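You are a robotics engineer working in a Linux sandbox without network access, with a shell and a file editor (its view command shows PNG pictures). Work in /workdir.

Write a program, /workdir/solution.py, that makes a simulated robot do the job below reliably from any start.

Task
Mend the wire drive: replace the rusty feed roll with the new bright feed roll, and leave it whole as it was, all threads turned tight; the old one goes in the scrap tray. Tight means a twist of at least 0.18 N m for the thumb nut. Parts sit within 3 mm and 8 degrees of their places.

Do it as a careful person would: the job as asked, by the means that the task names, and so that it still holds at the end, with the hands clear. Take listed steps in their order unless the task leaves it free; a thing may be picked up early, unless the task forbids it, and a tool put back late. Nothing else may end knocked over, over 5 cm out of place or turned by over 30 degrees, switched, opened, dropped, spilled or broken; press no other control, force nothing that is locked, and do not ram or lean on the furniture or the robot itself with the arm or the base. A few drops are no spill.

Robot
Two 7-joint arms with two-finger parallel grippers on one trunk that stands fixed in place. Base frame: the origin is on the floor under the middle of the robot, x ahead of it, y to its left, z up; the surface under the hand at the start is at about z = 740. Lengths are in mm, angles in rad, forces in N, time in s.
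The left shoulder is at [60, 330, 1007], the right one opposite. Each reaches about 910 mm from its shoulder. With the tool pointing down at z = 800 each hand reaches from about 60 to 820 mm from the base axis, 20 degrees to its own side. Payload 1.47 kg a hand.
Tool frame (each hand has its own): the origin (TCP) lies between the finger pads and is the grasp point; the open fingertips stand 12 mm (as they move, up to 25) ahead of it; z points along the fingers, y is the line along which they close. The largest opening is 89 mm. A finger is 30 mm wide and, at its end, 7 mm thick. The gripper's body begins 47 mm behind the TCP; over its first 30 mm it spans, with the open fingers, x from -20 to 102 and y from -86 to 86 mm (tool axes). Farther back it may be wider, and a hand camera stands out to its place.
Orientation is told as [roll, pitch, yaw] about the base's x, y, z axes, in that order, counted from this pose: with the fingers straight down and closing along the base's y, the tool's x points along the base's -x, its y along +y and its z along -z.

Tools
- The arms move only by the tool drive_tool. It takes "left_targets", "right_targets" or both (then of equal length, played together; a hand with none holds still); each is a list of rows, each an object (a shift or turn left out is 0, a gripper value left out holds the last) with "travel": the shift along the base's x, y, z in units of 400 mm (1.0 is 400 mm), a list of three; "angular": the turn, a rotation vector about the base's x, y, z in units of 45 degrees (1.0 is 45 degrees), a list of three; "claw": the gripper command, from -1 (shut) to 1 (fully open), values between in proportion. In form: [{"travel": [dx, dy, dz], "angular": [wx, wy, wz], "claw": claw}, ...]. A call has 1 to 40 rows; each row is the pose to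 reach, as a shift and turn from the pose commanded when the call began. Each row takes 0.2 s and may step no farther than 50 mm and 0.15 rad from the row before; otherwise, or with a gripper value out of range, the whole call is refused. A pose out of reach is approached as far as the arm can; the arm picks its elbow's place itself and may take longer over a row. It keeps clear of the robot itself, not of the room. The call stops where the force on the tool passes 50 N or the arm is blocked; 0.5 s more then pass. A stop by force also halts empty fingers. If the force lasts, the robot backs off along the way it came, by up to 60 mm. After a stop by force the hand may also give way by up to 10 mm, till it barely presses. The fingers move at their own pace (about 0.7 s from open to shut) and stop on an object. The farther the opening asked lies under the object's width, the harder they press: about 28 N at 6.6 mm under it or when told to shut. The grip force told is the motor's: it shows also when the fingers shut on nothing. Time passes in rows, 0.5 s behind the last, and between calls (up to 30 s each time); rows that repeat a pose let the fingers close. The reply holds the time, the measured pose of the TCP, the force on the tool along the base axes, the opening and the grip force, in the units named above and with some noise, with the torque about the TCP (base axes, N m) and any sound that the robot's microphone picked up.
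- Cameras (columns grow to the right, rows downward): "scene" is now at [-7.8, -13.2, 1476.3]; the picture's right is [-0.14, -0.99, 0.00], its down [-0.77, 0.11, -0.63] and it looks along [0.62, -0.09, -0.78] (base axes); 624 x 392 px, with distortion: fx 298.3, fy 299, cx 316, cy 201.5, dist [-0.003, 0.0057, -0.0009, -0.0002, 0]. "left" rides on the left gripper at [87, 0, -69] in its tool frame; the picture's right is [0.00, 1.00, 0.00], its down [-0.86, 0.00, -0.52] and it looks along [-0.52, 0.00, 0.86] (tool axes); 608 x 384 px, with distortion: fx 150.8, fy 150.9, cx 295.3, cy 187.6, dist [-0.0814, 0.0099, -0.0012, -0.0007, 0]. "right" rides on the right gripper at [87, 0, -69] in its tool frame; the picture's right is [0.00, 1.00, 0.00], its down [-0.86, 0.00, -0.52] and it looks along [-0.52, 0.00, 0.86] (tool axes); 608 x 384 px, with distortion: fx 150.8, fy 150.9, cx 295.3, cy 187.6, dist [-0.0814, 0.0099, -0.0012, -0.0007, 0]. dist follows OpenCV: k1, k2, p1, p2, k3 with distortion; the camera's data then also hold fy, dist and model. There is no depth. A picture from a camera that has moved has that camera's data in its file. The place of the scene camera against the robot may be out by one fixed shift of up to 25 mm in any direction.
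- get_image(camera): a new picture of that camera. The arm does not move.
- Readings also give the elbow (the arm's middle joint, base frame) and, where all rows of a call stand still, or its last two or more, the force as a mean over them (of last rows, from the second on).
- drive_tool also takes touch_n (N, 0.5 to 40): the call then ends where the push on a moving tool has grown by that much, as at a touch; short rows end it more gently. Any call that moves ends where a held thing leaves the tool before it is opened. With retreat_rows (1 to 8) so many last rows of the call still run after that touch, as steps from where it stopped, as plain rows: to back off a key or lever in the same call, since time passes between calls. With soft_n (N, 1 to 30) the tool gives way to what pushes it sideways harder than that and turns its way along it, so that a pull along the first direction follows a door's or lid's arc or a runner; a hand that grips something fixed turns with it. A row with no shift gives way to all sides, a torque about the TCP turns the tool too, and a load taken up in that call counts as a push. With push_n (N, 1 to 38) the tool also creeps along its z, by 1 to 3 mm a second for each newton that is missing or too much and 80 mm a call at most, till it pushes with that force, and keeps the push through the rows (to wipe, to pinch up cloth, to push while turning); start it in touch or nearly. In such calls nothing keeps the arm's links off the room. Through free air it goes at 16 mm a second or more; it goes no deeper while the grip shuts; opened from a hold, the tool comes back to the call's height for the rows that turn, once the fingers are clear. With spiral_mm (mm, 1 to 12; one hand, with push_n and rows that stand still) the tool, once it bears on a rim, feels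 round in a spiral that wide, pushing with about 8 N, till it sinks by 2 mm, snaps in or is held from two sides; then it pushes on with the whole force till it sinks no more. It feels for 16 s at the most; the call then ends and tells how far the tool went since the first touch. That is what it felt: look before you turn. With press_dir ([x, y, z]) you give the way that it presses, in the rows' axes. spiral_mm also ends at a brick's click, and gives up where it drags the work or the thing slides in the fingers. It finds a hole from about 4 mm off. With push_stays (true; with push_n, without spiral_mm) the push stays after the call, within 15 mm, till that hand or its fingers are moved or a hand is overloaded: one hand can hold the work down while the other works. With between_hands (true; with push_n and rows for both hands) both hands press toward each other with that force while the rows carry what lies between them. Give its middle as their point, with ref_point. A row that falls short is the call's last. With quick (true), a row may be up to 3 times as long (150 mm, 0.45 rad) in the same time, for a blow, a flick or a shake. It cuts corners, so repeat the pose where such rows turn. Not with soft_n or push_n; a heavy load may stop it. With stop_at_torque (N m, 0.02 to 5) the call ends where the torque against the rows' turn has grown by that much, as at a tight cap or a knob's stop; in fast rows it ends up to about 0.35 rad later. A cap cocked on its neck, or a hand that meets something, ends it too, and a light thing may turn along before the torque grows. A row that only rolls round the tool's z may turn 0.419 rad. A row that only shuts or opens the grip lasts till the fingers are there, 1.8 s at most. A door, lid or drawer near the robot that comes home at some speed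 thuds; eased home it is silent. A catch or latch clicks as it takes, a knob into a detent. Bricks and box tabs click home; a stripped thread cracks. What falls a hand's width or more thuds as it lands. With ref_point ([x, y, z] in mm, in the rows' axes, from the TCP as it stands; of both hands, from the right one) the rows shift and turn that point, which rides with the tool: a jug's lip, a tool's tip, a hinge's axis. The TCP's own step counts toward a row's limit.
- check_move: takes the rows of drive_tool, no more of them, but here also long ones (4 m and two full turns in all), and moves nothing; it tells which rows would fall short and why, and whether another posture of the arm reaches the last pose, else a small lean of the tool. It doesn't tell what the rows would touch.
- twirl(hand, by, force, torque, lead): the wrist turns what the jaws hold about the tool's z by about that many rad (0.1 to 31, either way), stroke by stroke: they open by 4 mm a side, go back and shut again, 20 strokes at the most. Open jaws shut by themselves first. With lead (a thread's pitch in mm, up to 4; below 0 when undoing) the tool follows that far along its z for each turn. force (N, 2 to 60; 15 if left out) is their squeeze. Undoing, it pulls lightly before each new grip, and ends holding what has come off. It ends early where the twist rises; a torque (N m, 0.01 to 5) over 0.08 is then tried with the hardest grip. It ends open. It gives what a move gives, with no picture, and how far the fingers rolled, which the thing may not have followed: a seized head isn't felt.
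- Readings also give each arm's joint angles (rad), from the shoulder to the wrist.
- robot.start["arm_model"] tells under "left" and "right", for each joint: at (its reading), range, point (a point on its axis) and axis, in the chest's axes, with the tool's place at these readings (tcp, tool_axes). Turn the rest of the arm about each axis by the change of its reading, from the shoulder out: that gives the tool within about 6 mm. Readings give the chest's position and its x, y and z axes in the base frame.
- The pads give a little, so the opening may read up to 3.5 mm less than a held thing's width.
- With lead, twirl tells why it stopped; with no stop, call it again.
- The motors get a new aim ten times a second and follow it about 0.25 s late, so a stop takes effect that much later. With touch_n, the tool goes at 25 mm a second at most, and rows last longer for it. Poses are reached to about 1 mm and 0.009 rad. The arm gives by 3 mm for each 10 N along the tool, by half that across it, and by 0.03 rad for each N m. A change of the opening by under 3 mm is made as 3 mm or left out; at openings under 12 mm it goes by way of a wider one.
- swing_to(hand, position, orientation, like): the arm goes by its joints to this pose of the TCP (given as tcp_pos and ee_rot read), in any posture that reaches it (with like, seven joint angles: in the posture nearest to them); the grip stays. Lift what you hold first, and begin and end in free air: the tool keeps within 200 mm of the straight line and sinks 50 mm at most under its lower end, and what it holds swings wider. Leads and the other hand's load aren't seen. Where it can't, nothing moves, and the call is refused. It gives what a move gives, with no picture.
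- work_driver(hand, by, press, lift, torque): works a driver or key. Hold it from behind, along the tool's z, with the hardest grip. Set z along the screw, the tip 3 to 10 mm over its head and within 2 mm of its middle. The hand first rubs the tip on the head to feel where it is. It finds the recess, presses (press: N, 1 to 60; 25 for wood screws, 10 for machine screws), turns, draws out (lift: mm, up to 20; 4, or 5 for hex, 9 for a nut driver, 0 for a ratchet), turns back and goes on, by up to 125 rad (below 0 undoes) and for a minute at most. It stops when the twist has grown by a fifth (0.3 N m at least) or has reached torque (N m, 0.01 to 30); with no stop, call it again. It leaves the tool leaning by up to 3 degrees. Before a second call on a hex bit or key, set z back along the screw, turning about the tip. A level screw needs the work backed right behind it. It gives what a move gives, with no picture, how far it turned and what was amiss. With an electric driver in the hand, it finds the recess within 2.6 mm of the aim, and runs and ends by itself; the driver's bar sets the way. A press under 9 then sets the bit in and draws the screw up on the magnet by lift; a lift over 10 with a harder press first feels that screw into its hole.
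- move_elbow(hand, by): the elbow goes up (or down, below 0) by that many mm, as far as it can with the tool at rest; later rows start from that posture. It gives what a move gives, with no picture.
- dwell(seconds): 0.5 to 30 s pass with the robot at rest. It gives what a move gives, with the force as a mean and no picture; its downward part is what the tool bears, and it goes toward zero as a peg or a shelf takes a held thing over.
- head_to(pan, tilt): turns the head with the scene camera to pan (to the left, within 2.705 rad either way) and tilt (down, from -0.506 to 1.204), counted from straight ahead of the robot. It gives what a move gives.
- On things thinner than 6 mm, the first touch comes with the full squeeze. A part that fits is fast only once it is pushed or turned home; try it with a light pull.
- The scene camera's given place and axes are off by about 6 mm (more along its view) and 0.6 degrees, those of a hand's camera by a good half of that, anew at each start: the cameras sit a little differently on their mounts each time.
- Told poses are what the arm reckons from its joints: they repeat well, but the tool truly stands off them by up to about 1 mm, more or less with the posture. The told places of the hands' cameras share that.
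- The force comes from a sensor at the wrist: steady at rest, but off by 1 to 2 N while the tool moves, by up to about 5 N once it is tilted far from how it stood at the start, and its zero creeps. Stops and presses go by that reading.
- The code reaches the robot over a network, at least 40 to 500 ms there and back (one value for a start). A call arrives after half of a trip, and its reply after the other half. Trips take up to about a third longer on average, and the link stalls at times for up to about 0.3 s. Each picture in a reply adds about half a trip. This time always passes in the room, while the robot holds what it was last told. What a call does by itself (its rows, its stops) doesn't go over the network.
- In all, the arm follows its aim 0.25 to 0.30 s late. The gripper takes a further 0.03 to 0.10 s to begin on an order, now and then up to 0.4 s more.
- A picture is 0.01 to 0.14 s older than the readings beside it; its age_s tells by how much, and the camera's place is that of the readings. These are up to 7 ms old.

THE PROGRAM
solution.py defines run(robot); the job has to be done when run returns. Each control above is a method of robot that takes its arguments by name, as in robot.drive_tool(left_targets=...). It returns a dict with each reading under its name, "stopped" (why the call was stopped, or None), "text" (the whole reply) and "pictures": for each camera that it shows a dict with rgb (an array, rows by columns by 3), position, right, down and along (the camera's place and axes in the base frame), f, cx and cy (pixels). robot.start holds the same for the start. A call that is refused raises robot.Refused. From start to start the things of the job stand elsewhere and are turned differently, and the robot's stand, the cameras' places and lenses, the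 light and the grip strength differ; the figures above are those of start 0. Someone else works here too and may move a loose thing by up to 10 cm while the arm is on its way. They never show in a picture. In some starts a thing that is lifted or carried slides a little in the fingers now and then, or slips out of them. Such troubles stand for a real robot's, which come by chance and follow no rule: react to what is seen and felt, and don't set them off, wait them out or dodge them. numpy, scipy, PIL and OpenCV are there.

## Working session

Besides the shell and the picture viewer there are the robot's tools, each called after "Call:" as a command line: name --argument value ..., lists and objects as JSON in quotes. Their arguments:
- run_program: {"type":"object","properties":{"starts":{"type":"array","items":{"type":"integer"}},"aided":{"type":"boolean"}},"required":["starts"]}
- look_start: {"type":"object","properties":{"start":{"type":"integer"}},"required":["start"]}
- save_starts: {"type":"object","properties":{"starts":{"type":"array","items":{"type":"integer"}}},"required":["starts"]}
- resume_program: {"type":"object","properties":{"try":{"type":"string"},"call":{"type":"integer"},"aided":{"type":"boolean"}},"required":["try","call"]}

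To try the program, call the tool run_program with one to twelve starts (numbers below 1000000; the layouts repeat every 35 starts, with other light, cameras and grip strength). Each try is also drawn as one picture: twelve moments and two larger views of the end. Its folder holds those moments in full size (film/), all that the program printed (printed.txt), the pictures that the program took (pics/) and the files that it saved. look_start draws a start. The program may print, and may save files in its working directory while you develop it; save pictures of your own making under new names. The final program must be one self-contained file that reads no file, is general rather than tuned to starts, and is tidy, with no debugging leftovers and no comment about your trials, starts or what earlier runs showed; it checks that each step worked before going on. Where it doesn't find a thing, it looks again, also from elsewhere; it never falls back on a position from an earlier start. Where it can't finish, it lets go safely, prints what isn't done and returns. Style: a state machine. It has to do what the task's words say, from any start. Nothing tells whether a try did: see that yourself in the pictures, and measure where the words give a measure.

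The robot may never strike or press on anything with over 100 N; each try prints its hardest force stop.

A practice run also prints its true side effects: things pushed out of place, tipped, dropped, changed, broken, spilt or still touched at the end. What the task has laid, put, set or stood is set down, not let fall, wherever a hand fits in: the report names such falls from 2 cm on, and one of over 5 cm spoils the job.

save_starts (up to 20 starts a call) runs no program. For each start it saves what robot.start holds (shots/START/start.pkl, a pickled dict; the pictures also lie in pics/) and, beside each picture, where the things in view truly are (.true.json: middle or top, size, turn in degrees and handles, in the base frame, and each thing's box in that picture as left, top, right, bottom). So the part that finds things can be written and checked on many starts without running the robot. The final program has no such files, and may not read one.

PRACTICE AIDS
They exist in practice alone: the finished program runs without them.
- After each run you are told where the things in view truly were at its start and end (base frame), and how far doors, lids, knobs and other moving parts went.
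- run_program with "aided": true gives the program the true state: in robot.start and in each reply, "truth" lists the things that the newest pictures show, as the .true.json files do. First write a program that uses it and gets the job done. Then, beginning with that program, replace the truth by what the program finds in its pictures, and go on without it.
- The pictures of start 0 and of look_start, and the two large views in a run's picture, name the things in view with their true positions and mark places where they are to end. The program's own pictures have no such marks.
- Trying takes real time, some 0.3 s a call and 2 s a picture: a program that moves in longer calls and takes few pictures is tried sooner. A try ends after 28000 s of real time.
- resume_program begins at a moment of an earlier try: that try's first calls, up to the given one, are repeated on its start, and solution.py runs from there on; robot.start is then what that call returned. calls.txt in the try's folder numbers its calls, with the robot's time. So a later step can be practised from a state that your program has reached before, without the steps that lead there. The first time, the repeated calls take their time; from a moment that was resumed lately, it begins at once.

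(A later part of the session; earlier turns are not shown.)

View /workdir/v/a.png

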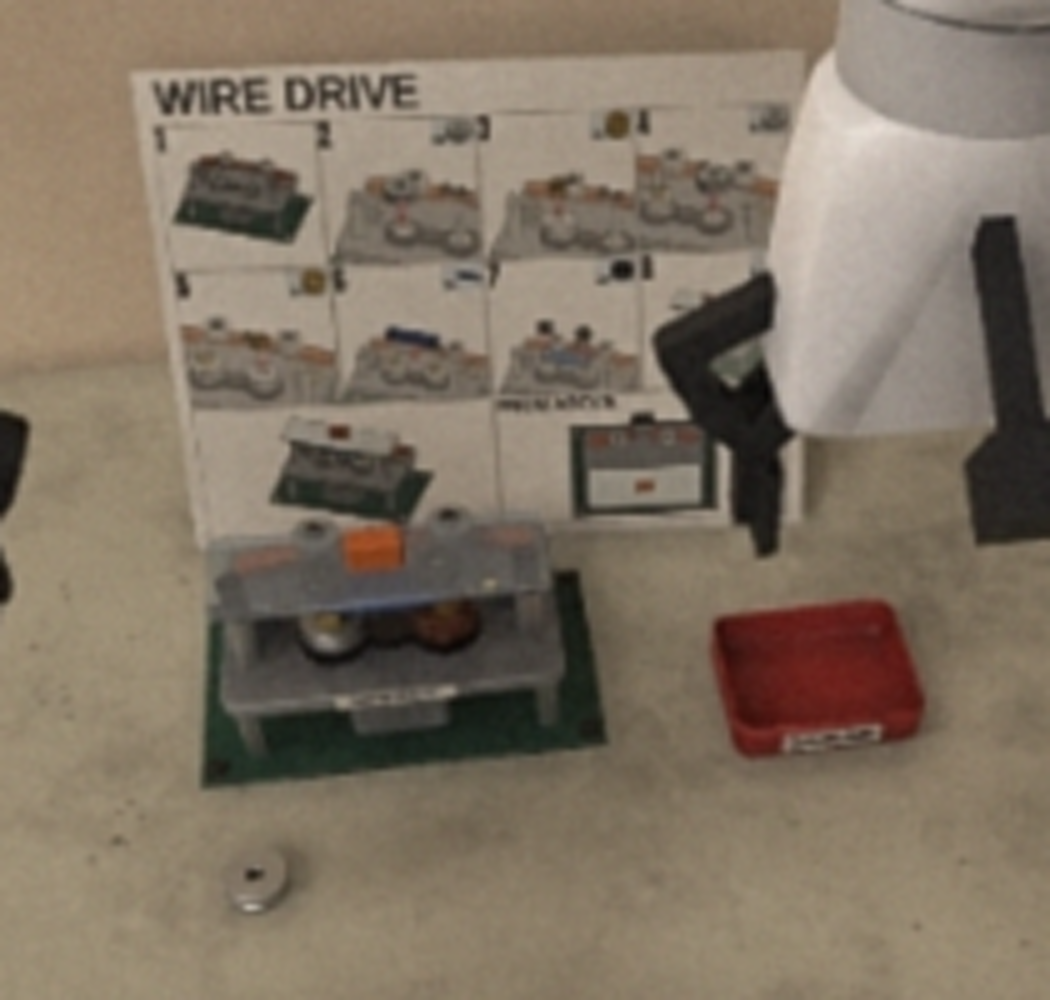

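```bash
cd /workdir; cat > lib.py <<'EOF'
import numpy as np, cv2, pickle
from scipy.spatial.transform import Rotation as Rot
R0=np.diag([-1.,1,-1])
def rotm(rpy): return Rot.from_euler('xyz',rpy).as_matrix()@R0
def rpy_of(R): return Rot.from_matrix(R@R0.T).as_euler('xyz')
class Bot:
    def __init__(s,robot):
        s.r=robot; s.last=robot.start; s.shots=[]
    def pose(s,h):
        return np.array(s.last[h+'_tcp_pos'],float), rotm(s.last[h+'_ee_rot'])
    def call(s,name,**k):
        s.last=getattr(s.r,name)(**k); return s.last
    def rows(s,h,p,R=None,step=40,astep=0.14,claw=None,hold=0):
        p0,Ra=s.pose(h)
        d=np.array(p,float)-p0
        w=np.zeros(3) if R is None else Rot.from_matrix(R@Ra.T).as_rotvec()
        n=int(max(1,np.ceil(np.linalg.norm(d)/step),np.ceil(np.linalg.norm(w)/astep)))
        rows=[dict(travel=list(d*(i+1)/n/400),angular=list(w*(i+1)/n/(np.pi/4))) for i in range(n)]
        rows+= [dict(rows[-1]) for _ in range(hold)]
        if claw is not None:
            for r in rows: r['claw']=claw
        return rows
    def go(s,h,p,R=None,step=40,astep=0.14,claw=None,hold=0,**k):
        r=s.call('drive_tool',**{h+'_targets':s.rows(h,p,R,step,astep,claw,hold)},**k)
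        s.show(h,'go')
        return r
    def show(s,h,tag=''):
        r=s.last
        print(tag,h,'t',r['clock'],'p',r[h+'_tcp_pos'],'rot',r[h+'_ee_rot'],'F',r[h+'_wrist_force'],'T',r[h+'_ft_torque'],'w',r[h+'_width'],'g',r[h+'_grip_force'],'STOP' if r['stopped'] else '',r['stopped'] or '')
    def snap(s,cam,name=None):
        r=s.call('get_image',camera=cam)
        s.shots.append((name,cam,r))
        return r['pictures'][cam]
    def save(s,fn):
        pickle.dump(s.shots,open(fn,'wb'))
EOF
cat > solution.py <<'EOF'
import sys; sys.path.insert(0,'/workdir')
from lib import *
def run(robot):
    b=Bot(robot)
    print(robot.start.get('truth'))
    h='left'
    r=b.go(h,[560,50,1000],rotm([0,0,0]))
    print(r['text']); print(r.keys(), r['pictures'].keys())
    b.snap(h)
    print(b.last['text'])
    b.go(h,[600,50,940],rotm([0,0,0])); b.snap(h)
    b.go(h,[640,50,960],rotm([0,-0.6,0])); b.snap(h)
    b.go(h,[670,110,950],rotm([0,-0.8,0])); b.snap(h)
    b.go(h,[670,-10,950],rotm([0,-0.8,0])); b.snap(h)
    b.go(h,[530,50,900],rotm([0,-0.6,0])); b.snap(h)
    b.go(h,[540,50,830],rotm([0,-0.7,0])); b.snap(h)
    b.go(h,[490,140,850],rotm([0,0,0])); b.snap(h)
    b.go(h,[490,140,780],rotm([0,0,0])); b.snap(h)
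    b.go(h,[490,140,900],rotm([0,0,0]))
    b.save('shots.pkl')
EOF
```

```text
(no output)
```

Call:
run_program --starts '[0]' --aided true

```text
start 0: the program crashed; ended at 2 s after 2 calls; force stops 0; side effects: none; picture: runs/003_start0/film.png
truly, at the start (base frame, mm): bright feed roll middle [618.0, 83.0, 817.0], turned -90.0 degrees; bright feed roll middle [487.0, 140.0, 747.0], turned -28.0 degrees; axle bridge middle [618.0, 50.0, 841.0], turned -90.0 degrees; thumb nut middle [618.0, 83.0, 853.0], turned -90.0 degrees; thumb nut middle [618.0, 17.0, 853.0], turned -90.0 degrees; finger guard middle [610.0, 50.0, 865.0], turned -90.0 degrees; rusty feed roll middle [618.0, 17.0, 817.0], turned -90.0 degrees; scrap top [588.0, -210.0, 744.0], turned -90.0 degrees; scrap tray middle [588.0, -210.0, 755.0], turned -90.0 degrees
truly, at the end (base frame, mm): bright feed roll middle [618.0, 83.0, 817.0], turned -90.0 degrees; bright feed roll middle [487.0, 140.0, 747.0], turned -28.0 degrees; axle bridge middle [618.0, 50.0, 841.0], turned -90.0 degrees; thumb nut middle [618.0, 83.0, 853.0], turned -90.0 degrees; thumb nut middle [618.0, 17.0, 853.0], turned -90.0 degrees; finger guard middle [610.0, 50.0, 865.0], turned -90.0 degrees; rusty feed roll middle [618.0, 17.0, 817.0], turned -90.0 degrees; scrap top [588.0, -210.0, 744.0], turned -90.0 degrees; leaflet middle [853.0, -32.0, 873.0], turned -94.0 degrees; scrap tray middle [588.0, -210.0, 755.0], turned -90.0 degrees
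, 'yaw': -90.0, 'tilt': 0, 'foot_top_z': [810.0, 824.0]}, {'name': 'scrap', 'top': [588.0, -210.0, 744.0], 'size': [114.0, 94.0], 'yaw': -90.0}, {'name': 'scrap tray', 'centre': [588.0, -210.0, 755.0], 'size': [120.0, 100.0, 30.0], 'yaw': -90.0, 'tilt': 0, 'foot_top_z': [740.0, 770.0]}]
go left t 2.2 p [560.3, 49.8, 1000.4] rot [0.002, 0.0, 0.0] F [-0.5, -0.1, 0.0] T [0.0, -0.06, 0.0] w 88.8 g 0.1  
clock: 2.2
left_tcp_pos: [560.3, 49.8, 1000.4]
left_ee_rot: [0.002, 0.0, 0.0]
left_wrist_force: [-0.5, -0.1, 0.0]
left_ft_torque: [0.0, -0.06, 0.0]
left_width: 88.8
left_grip_force: 0.1
left_joint angles: [2.834, -0.588, -2.018, 1.484, -0.532, 1.405, -2.302]
left_elbow: [246.9, 340.0, 1238.2]
right_tcp_pos: [360.6, -153.4, 1114.5]
right_ee_rot: [0.0, -0.002, 0.0]
right_wrist_force: [-0.2, 0.1, 0.0]
right_ft_torque: [0.0, -0.02, 0.0]
right_width: 88.8
right_grip_force: 0.1
right_joint angles: [0.997, -0.457, -0.346, 2.025, -0.15, 1.55, -2.454]
right_elbow: [29.0, -410.9, 1292.1]
left joints allow a turn about the tool's z of: [0.873, -5.411]
chest position: [0.1, -0.2, 1007.1]
chest axes: [[1.0, -0.0001, 0.0], [0.0001, 1.0, 0.0], [0.0, 0.0, 1.0]]
head pan, tilt: [-0.14, 0.895]
dict_keys(['stopped', 'text', 'clock', 'left_tcp_pos', 'left_ee_rot', 'left_wrist_force', 'left_ft_torque', 'left_width', 'left_grip_force', 'left_joint angles', 'left_elbow', 'right_tcp_pos', 'right_ee_rot', 'right_wrist_force', 'right_ft_torque', 'right_width', 'right_grip_force', 'right_joint angles', 'right_elbow', "left joints allow a turn about the tool's z of", 'chest position', 'chest axes', 'head pan, tilt', 'truth', 'pictures']) dict_keys([])
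taken
Traceback (most recent call last):
  File "solution.py", line 11, in run
    b.go(h,[600,50,940],rotm([0,0,0])); b.snap(h)
    ~~~~^^^^^^^^^^^^^^^^^^^^^^^^^^^^^^
  File "/workdir/lib.py", line 24, in go
    r=s.call('drive_tool',**{h+'_targets':s.rows(h,p,R,step,astep,claw,hold)},**k)
                                          ~~~~~~^^^^^^^^^^^^^^^^^^^^^^^^^^^^
  File "/workdir/lib.py", line 14, in rows
    p0,Ra=s.pose(h)
          ~~~~~~^^^
  File "/workdir/lib.py", line 10, in pose
    return np.array(s.last[h+'_tcp_pos'],float), rotm(s.last[h+'_ee_rot'])
                    ~~~~~~^^^^^^^^^^^^^^
KeyError: 'left_tcp_pos'
```

```bash
cd /workdir; python3 - <<'EOF'
s=open('lib.py').read()
s=s.replace("""        s.last=getattr(s.r,name)(**k); return s.last""","""        r=getattr(s.r,name)(**k)
        if 'left_tcp_pos' in r: s.last=r
        if 'truth' in r: s.truth=r['truth']
        s.reply=r
        return r""")
s=s.replace("s.shots.append((name,cam,r))","s.shots.append(dict(name=name,cam=cam,pic=r['pictures'][cam],truth=r.get('truth'),read={k:v for k,v in s.last.items() if k not in('pictures','truth')}))")
open('lib.py','w').write(s)
s=open('solution.py').read()
s=s.replace("print(b.last['text'])","print(b.reply.keys())").replace("    print(robot.start.get('truth'))\n","").replace("    print(r['text']); print(r.keys(), r['pictures'].keys())\n","")
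open('solution.py','w').write(s)
EOF
```

```text
(no output)
```

Call:
run_program --starts '[0]' --aided true

```text
start 0: the program ran to its end; ended at 16 s after 19 calls; force stops 0; side effects: none; picture: runs/004_start0/film.png
truly, at the start (base frame, mm): bright feed roll middle [618.0, 83.0, 817.0], turned -90.0 degrees; bright feed roll middle [487.0, 140.0, 747.0], turned -28.0 degrees; axle bridge middle [618.0, 50.0, 841.0], turned -90.0 degrees; thumb nut middle [618.0, 83.0, 853.0], turned -90.0 degrees; thumb nut middle [618.0, 17.0, 853.0], turned -90.0 degrees; finger guard middle [610.0, 50.0, 865.0], turned -90.0 degrees; rusty feed roll middle [618.0, 17.0, 817.0], turned -90.0 degrees; scrap top [588.0, -210.0, 744.0], turned -90.0 degrees; scrap tray middle [588.0, -210.0, 755.0], turned -90.0 degrees
truly, at the end (base frame, mm): bright feed roll middle [618.0, 83.0, 817.0], turned -90.0 degrees; bright feed roll middle [487.0, 140.0, 747.0], turned -28.0 degrees; axle bridge middle [618.0, 50.0, 841.0], turned -90.0 degrees; thumb nut middle [618.0, 17.0, 853.0], turned -90.0 degrees; finger guard middle [610.0, 50.0, 865.0], turned -90.0 degrees; rusty feed roll middle [618.0, 17.0, 817.0], turned -90.0 degrees; scrap top [588.0, -210.0, 744.0], turned -90.0 degrees; scrap tray middle [588.0, -210.0, 755.0], turned -90.0 degrees; leaflet middle [853.0, -32.0, 873.0], turned -94.0 degrees
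go left t 2.1 p [560.2, 49.3, 1000.2] rot [0.002, 0.0, 0.0] F [-0.1, 0.1, 0.1] T [-0.01, 0.0, 0.01] w 88.8 g 0.1  
dict_keys(['stopped', 'text', 'taken', 'truth', 'pictures'])
go left t 3.4 p [599.9, 50.1, 940.2] rot [0.0, 0.002, 0.0] F [-0.3, -0.1, 0.1] T [-0.03, -0.05, -0.01] w 88.8 g 0.0  
go left t 5.1 p [639.5, 50.5, 959.7] rot [0.005, -0.6, -0.007] F [-0.6, -0.6, 0.9] T [0.05, 0.05, 0.05] w 88.8 g 0.0  
go left t 6.3 p [670.3, 110.0, 950.0] rot [-0.009, -0.805, 0.002] F [-0.9, -0.5, 1.1] T [0.05, 0.07, 0.05] w 88.8 g 0.0  
go left t 8.1 p [669.8, -10.1, 949.4] rot [0.004, -0.794, 0.002] F [-0.9, -1.0, 0.7] T [0.1, 0.02, 0.12] w 88.8 g 0.0  
go left t 9.8 p [529.9, 49.9, 900.4] rot [-0.005, -0.604, 0.003] F [-0.7, -0.5, 0.5] T [0.05, 0.01, 0.02] w 88.8 g 0.1  
go left t 11.2 p [539.7, 50.0, 829.5] rot [0.003, -0.7, -0.005] F [-0.9, -0.6, 1.0] T [0.06, 0.03, 0.04] w 88.8 g 0.1  
go left t 13.2 p [490.4, 140.2, 850.9] rot [0.002, -0.004, 0.002] F [-0.5, 0.1, -0.1] T [-0.03, -0.05, -0.02] w 88.8 g 0.1  
go left t 14.5 p [490.3, 139.4, 779.8] rot [0.005, 0.007, 0.004] F [-0.2, 0.2, -0.1] T [-0.03, -0.03, 0.01] w 88.8 g 0.1  
go left t 16.1 p [490.1, 140.8, 900.4] rot [-0.002, -0.002, -0.002] F [-0.2, 0.6, 0.3] T [-0.1, -0.03, -0.01] w 88.8 g 0.0
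```

```bash
cd /workdir; ls -R runs/004_start0; cat runs/004_start0/calls.txt; cat > show.py <<'EOF'
import sys,glob,cv2,numpy as np
# usage: show.py run out scale cols idx[:x0,y0,x1,y1] ...
run=glob.glob(f'runs/{sys.argv[1]}*')[0]
fs=sorted(glob.glob(run+'/pics/*.png'))
sc=float(sys.argv[3]); cols=int(sys.argv[4]); ims=[]
for a in sys.argv[5:]:
    i,*c=a.split(':')
    f=[f for f in fs if f.split('/')[-1].startswith(i.zfill(3))][0]
    im=cv2.imread(f)
    if c:
        x0,y0,x1,y1=map(int,c[0].split(',')); im=im[y0:y1,x0:x1]
    if 'scene' not in f: im=im[::-1,::-1]
    im=cv2.resize(im,None,fx=sc,fy=sc,interpolation=cv2.INTER_CUBIC)
    cv2.putText(im,i,(5,20),0,.7,(0,255,255),2)
    ims.append(im)
H=max(i.shape[0] for i in ims); W=max(i.shape[1] for i in ims)
rows=-(-len(ims)//cols); o=np.zeros((H*rows,W*cols,3),np.uint8)
for k,im in enumerate(ims): o[k//cols*H:k//cols*H+im.shape[0],k%cols*W:k%cols*W+im.shape[1]]=im
cv2.imwrite('v/'+sys.argv[2]+'.png',o)
EOF
```

```text
runs/004_start0:
calls.txt
film
film.png
pics
printed.txt
shots.pkl
solution.py

runs/004_start0/film:
00_0s.png
01_0s.png
02_5s.png
03_5s.png
04_5s.png
05_5s.png
06_11s.png
07_11s.png
08_11s.png
09_11s.png
10_16s.png
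11_16s.png

runs/004_start0/pics:
000_left.json
000_left.png
000_right.json
000_right.png
000_scene.json
000_scene.png
002_left.json
002_left.png
004_left.json
004_left.png
007_left.json
007_left.png
009_left.json
009_left.png
011_left.json
011_left.png
013_left.json
013_left.png
016_left.json
016_left.png
018_left.json
018_left.png
020_left.json
020_left.png
1 2.1 s drive_tool
2 2.2 s get_image
3 3.4 s drive_tool
4 3.4 s get_image
5 5.1 s drive_tool
6 5.2 s get_image
7 6.3 s drive_tool
8 6.4 s get_image
9 8.1 s drive_tool
10 8.1 s get_image
11 9.8 s drive_tool
12 9.9 s get_image
13 11.2 s drive_tool
14 11.3 s get_image
15 13.2 s drive_tool
16 13.3 s get_image
17 14.5 s drive_tool
18 14.6 s get_image
19 16.1 s drive_tool
```

View /workdir/runs/004_start0/film.png

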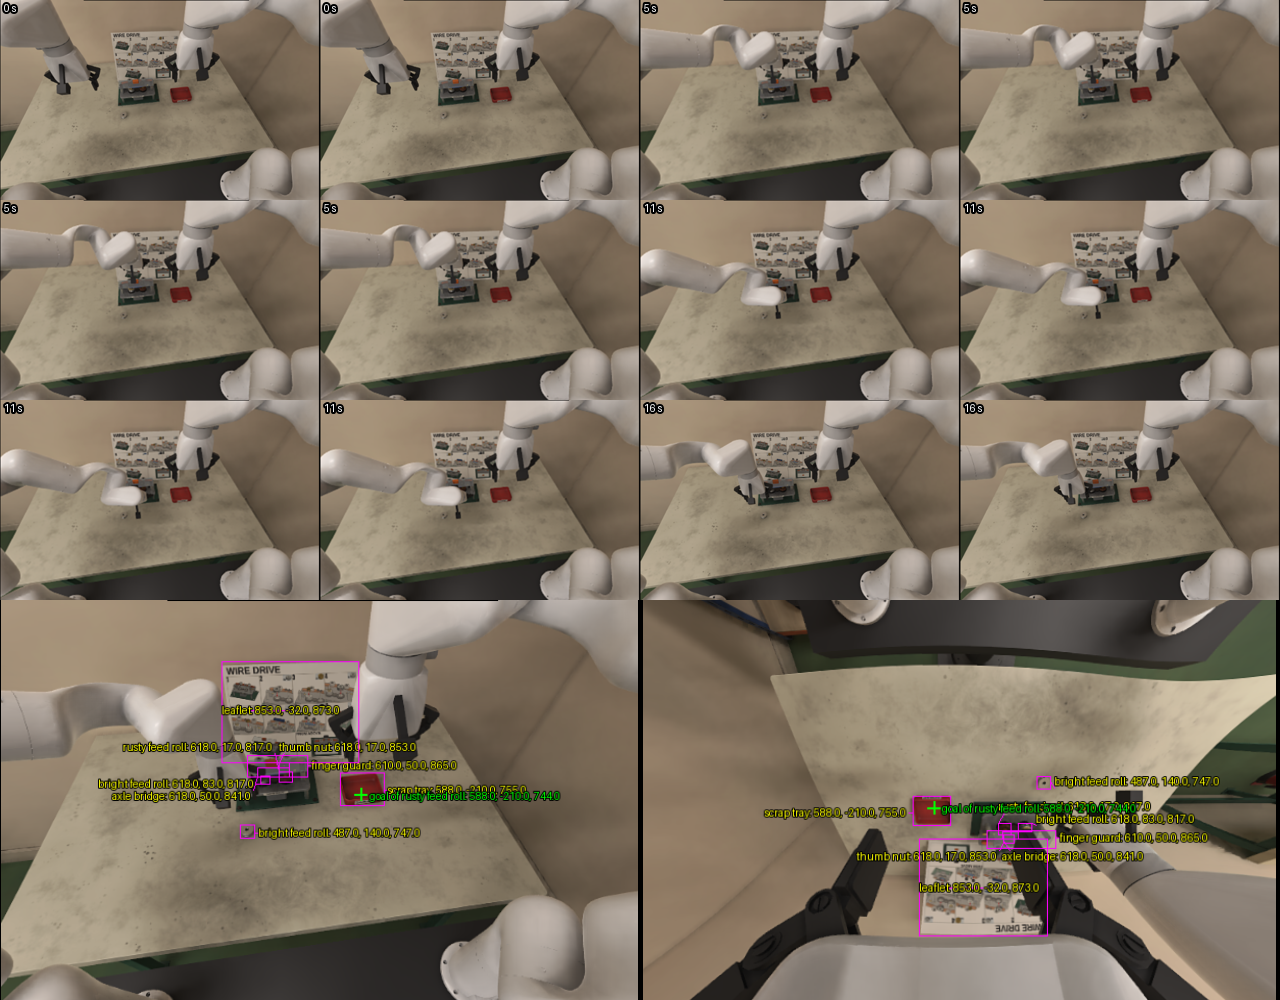

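```bash
cd /workdir; python3 show.py 004 a 1.5 2 2 4 7 9 11 13; python3 show.py 004 b 1.5 2 16 18 20
```

```text
(no output)
```

View /workdir/v/a.png

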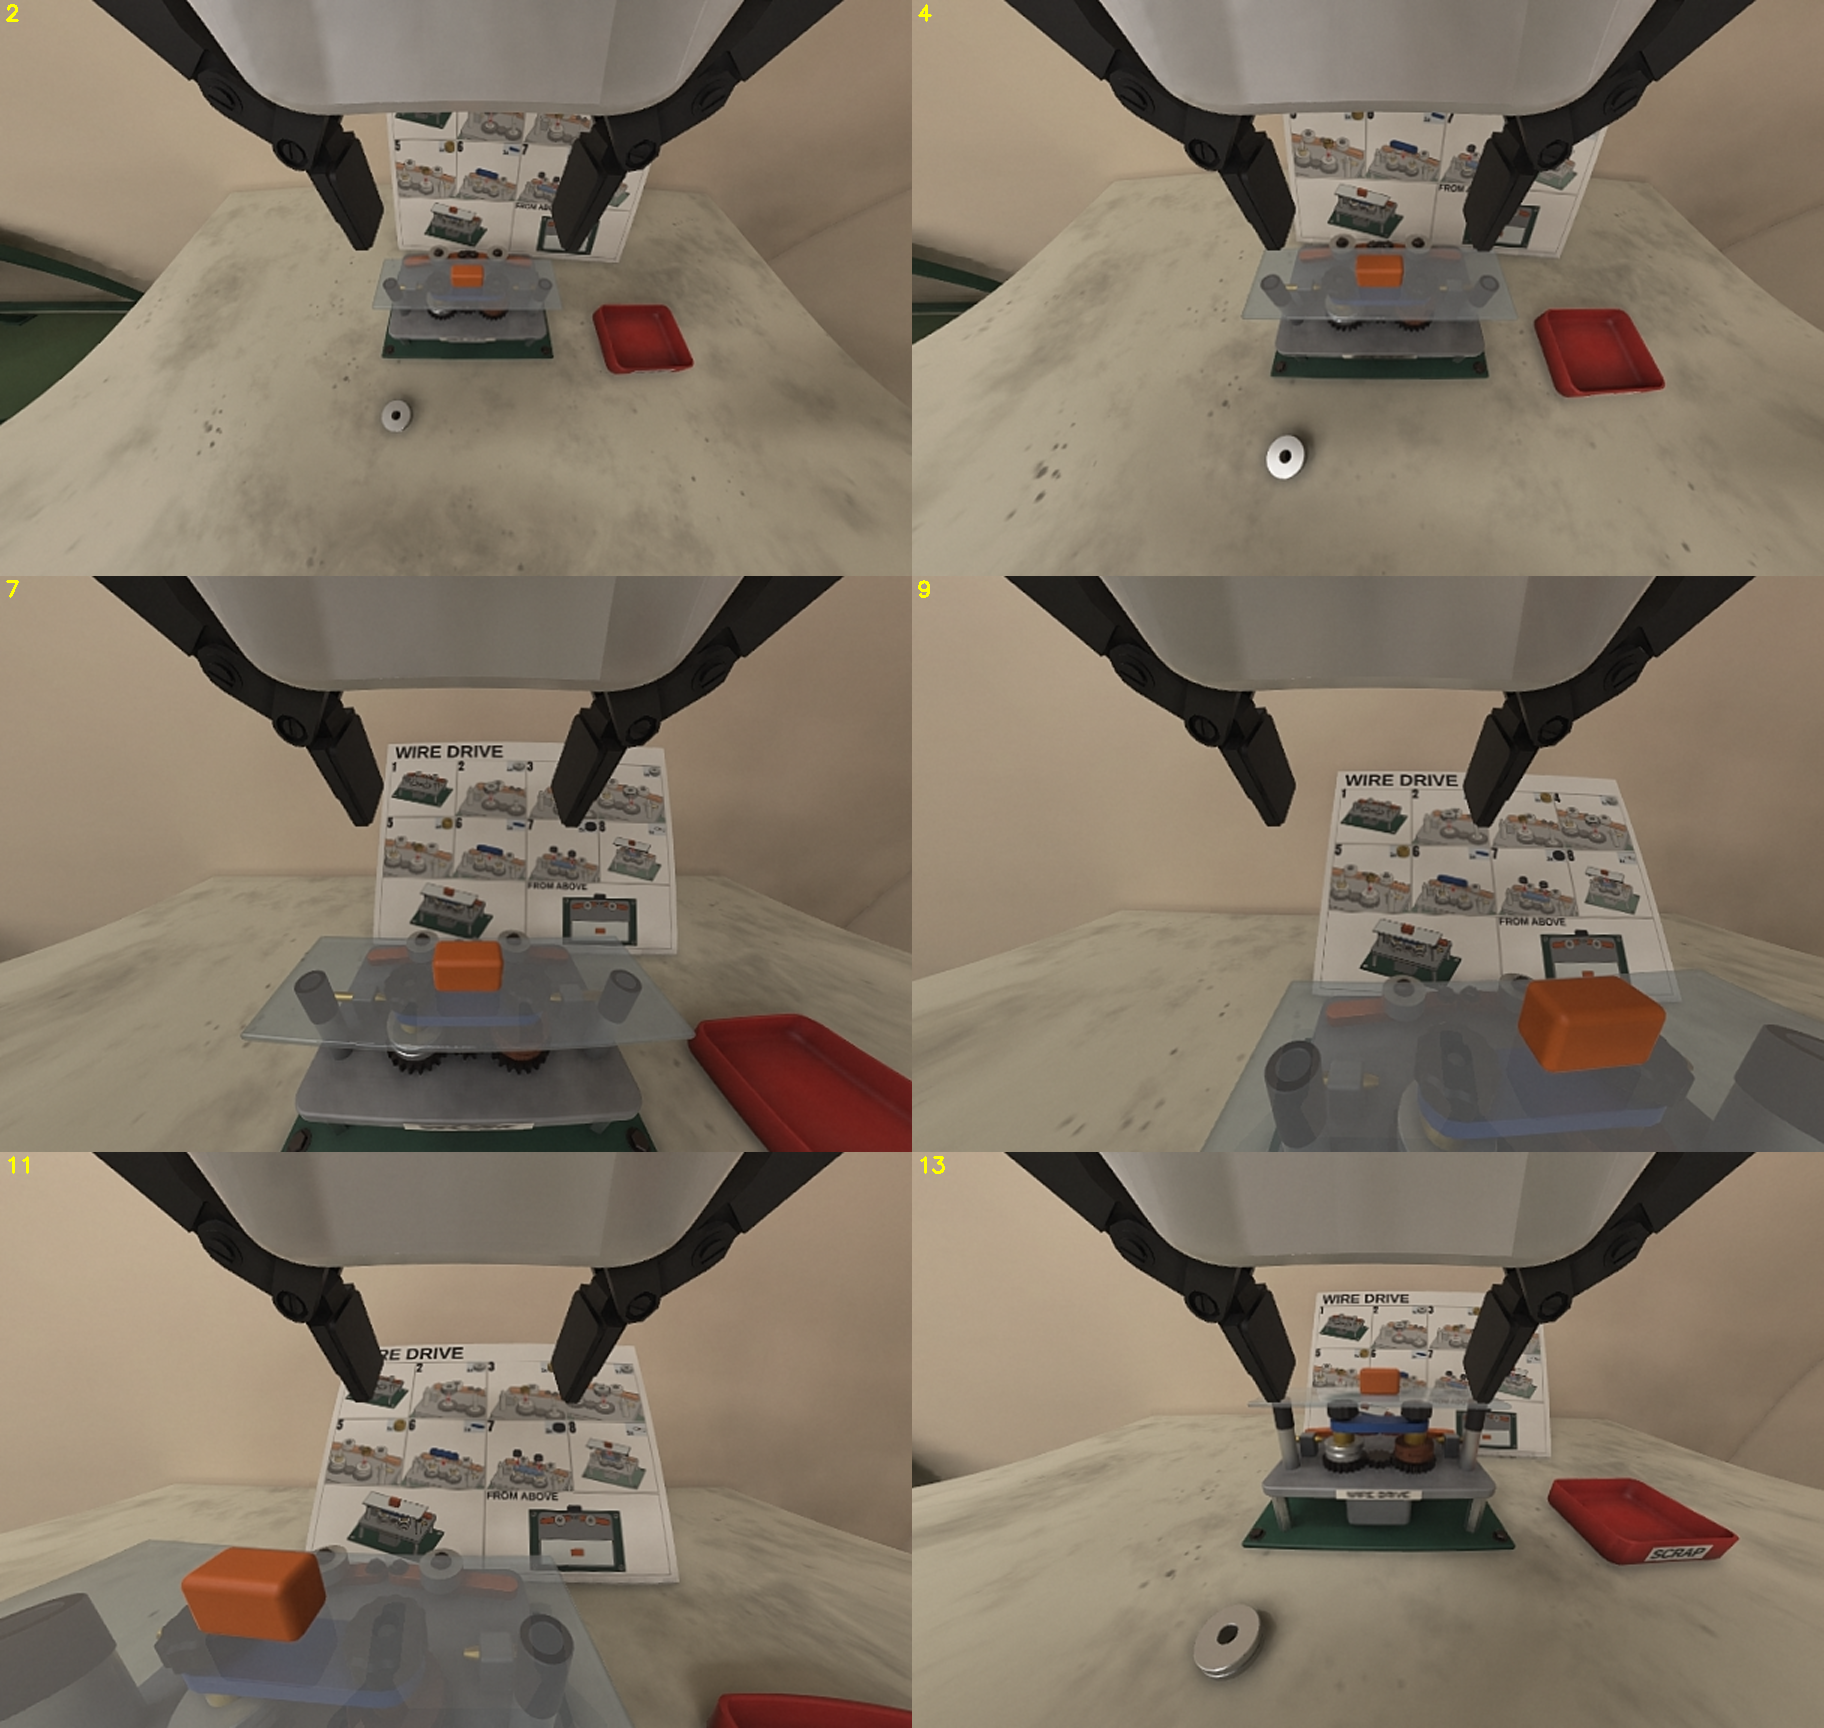

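View /workdir/v/b.png

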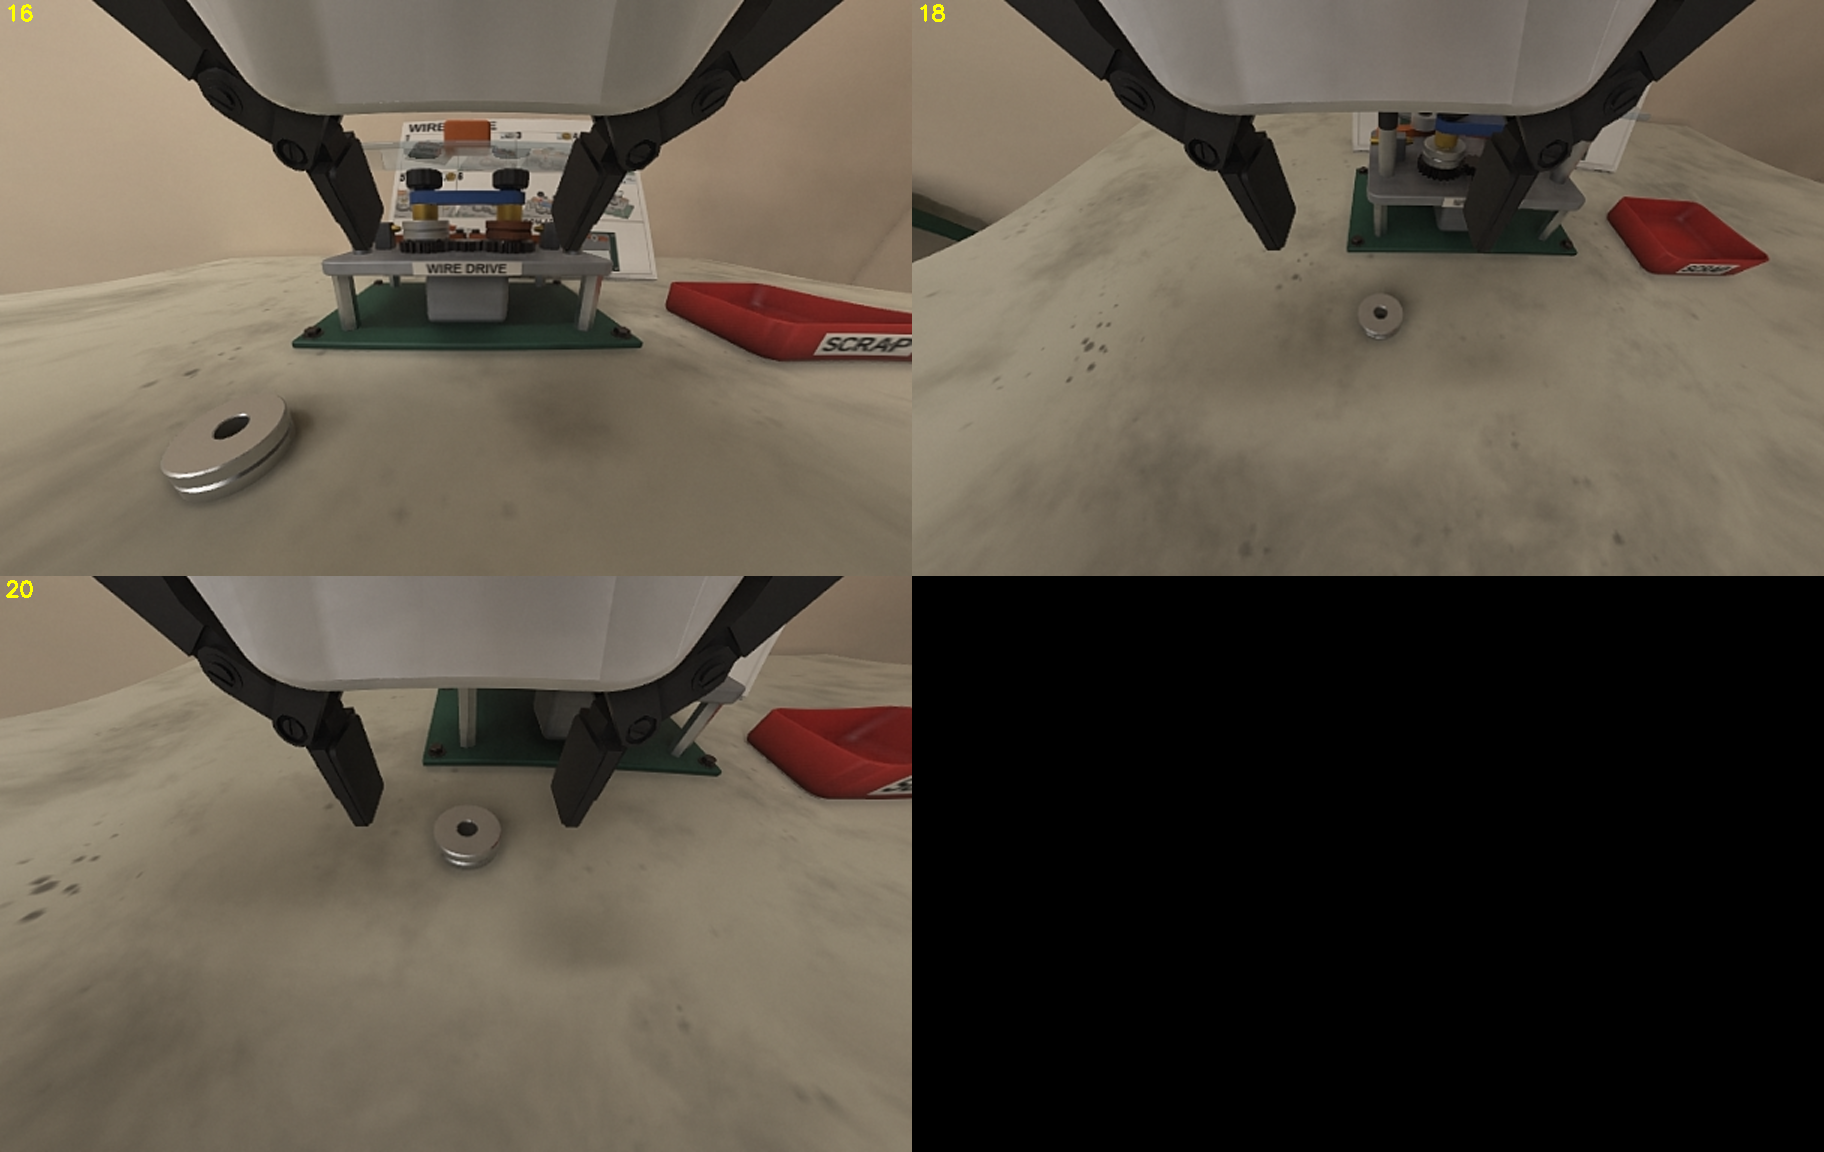

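```bash
cd /workdir; python3 show.py 004 a 5 1 16:190,140,410,320 13:190,110,410,250;  python3 show.py 004 b 6 1 9:90,90,350,260; python3 -c "
import pickle
S=pickle.load(open('runs/004_start0/shots.pkl','rb'))
seen={}
for s in S:
    for o in s['truth']:
        seen[(o['name'],str(o.get('centre')))]=o
for o in seen.values(): print(o)
"
```

```text
{'name': 'bright feed roll', 'centre': [618.0, 83.0, 817.0], 'size': [37.0, 37.0, 14.0], 'yaw': -90.0, 'tilt': 0, 'foot_top_z': [810.0, 824.0]}
{'name': 'bright feed roll', 'centre': [487.0, 140.0, 747.0], 'size': [37.0, 37.0, 14.0], 'yaw': -28.0, 'tilt': 0, 'foot_top_z': [740.0, 754.0]}
{'name': 'axle bridge', 'centre': [618.0, 50.0, 841.0], 'size': [90.0, 24.0, 9.0], 'yaw': -90.0, 'tilt': 0, 'foot_top_z': [836.0, 845.0]}
{'name': 'thumb nut', 'centre': [618.0, 83.0, 853.0], 'size': [27.0, 27.0, 15.0], 'yaw': -90.0, 'tilt': 0, 'foot_top_z': [845.0, 860.0]}
{'name': 'thumb nut', 'centre': [618.0, 17.0, 853.0], 'size': [27.0, 27.0, 15.0], 'yaw': -90.0, 'tilt': 0, 'foot_top_z': [845.0, 860.0]}
{'name': 'finger guard', 'centre': [610.0, 50.0, 865.0], 'size': [192.0, 64.0, 50.0], 'yaw': -90.0, 'tilt': 0, 'foot_top_z': [840.0, 890.0]}
{'name': 'rusty feed roll', 'centre': [618.0, 17.0, 817.0], 'size': [37.0, 37.0, 14.0], 'yaw': -90.0, 'tilt': 0, 'foot_top_z': [810.0, 824.0]}
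{'name': 'scrap', 'top': [588.0, -210.0, 744.0], 'size': [114.0, 94.0], 'yaw': -90.0}
{'name': 'leaflet', 'centre': [853.0, -32.0, 873.0], 'size': [420.0, 193.0, 265.0], 'yaw': -94.0, 'tilt': 0, 'foot_top_z': [740.0, 1005.0]}
{'name': 'scrap tray', 'centre': [588.0, -210.0, 755.0], 'size': [120.0, 100.0, 30.0], 'yaw': -90.0, 'tilt': 0, 'foot_top_z': [740.0, 770.0]}
{'name': 'brass spacer', 'centre': [618.0, 83.0, 830.0], 'size': [20.0, 20.0, 12.0], 'yaw': -90.0, 'tilt': 0, 'foot_top_z': [824.0, 836.0]}
{'name': 'brass spacer', 'centre': [618.0, 17.0, 830.0], 'size': [20.0, 20.0, 12.0], 'yaw': -90.0, 'tilt': 0, 'foot_top_z': [824.0, 836.0]}
```

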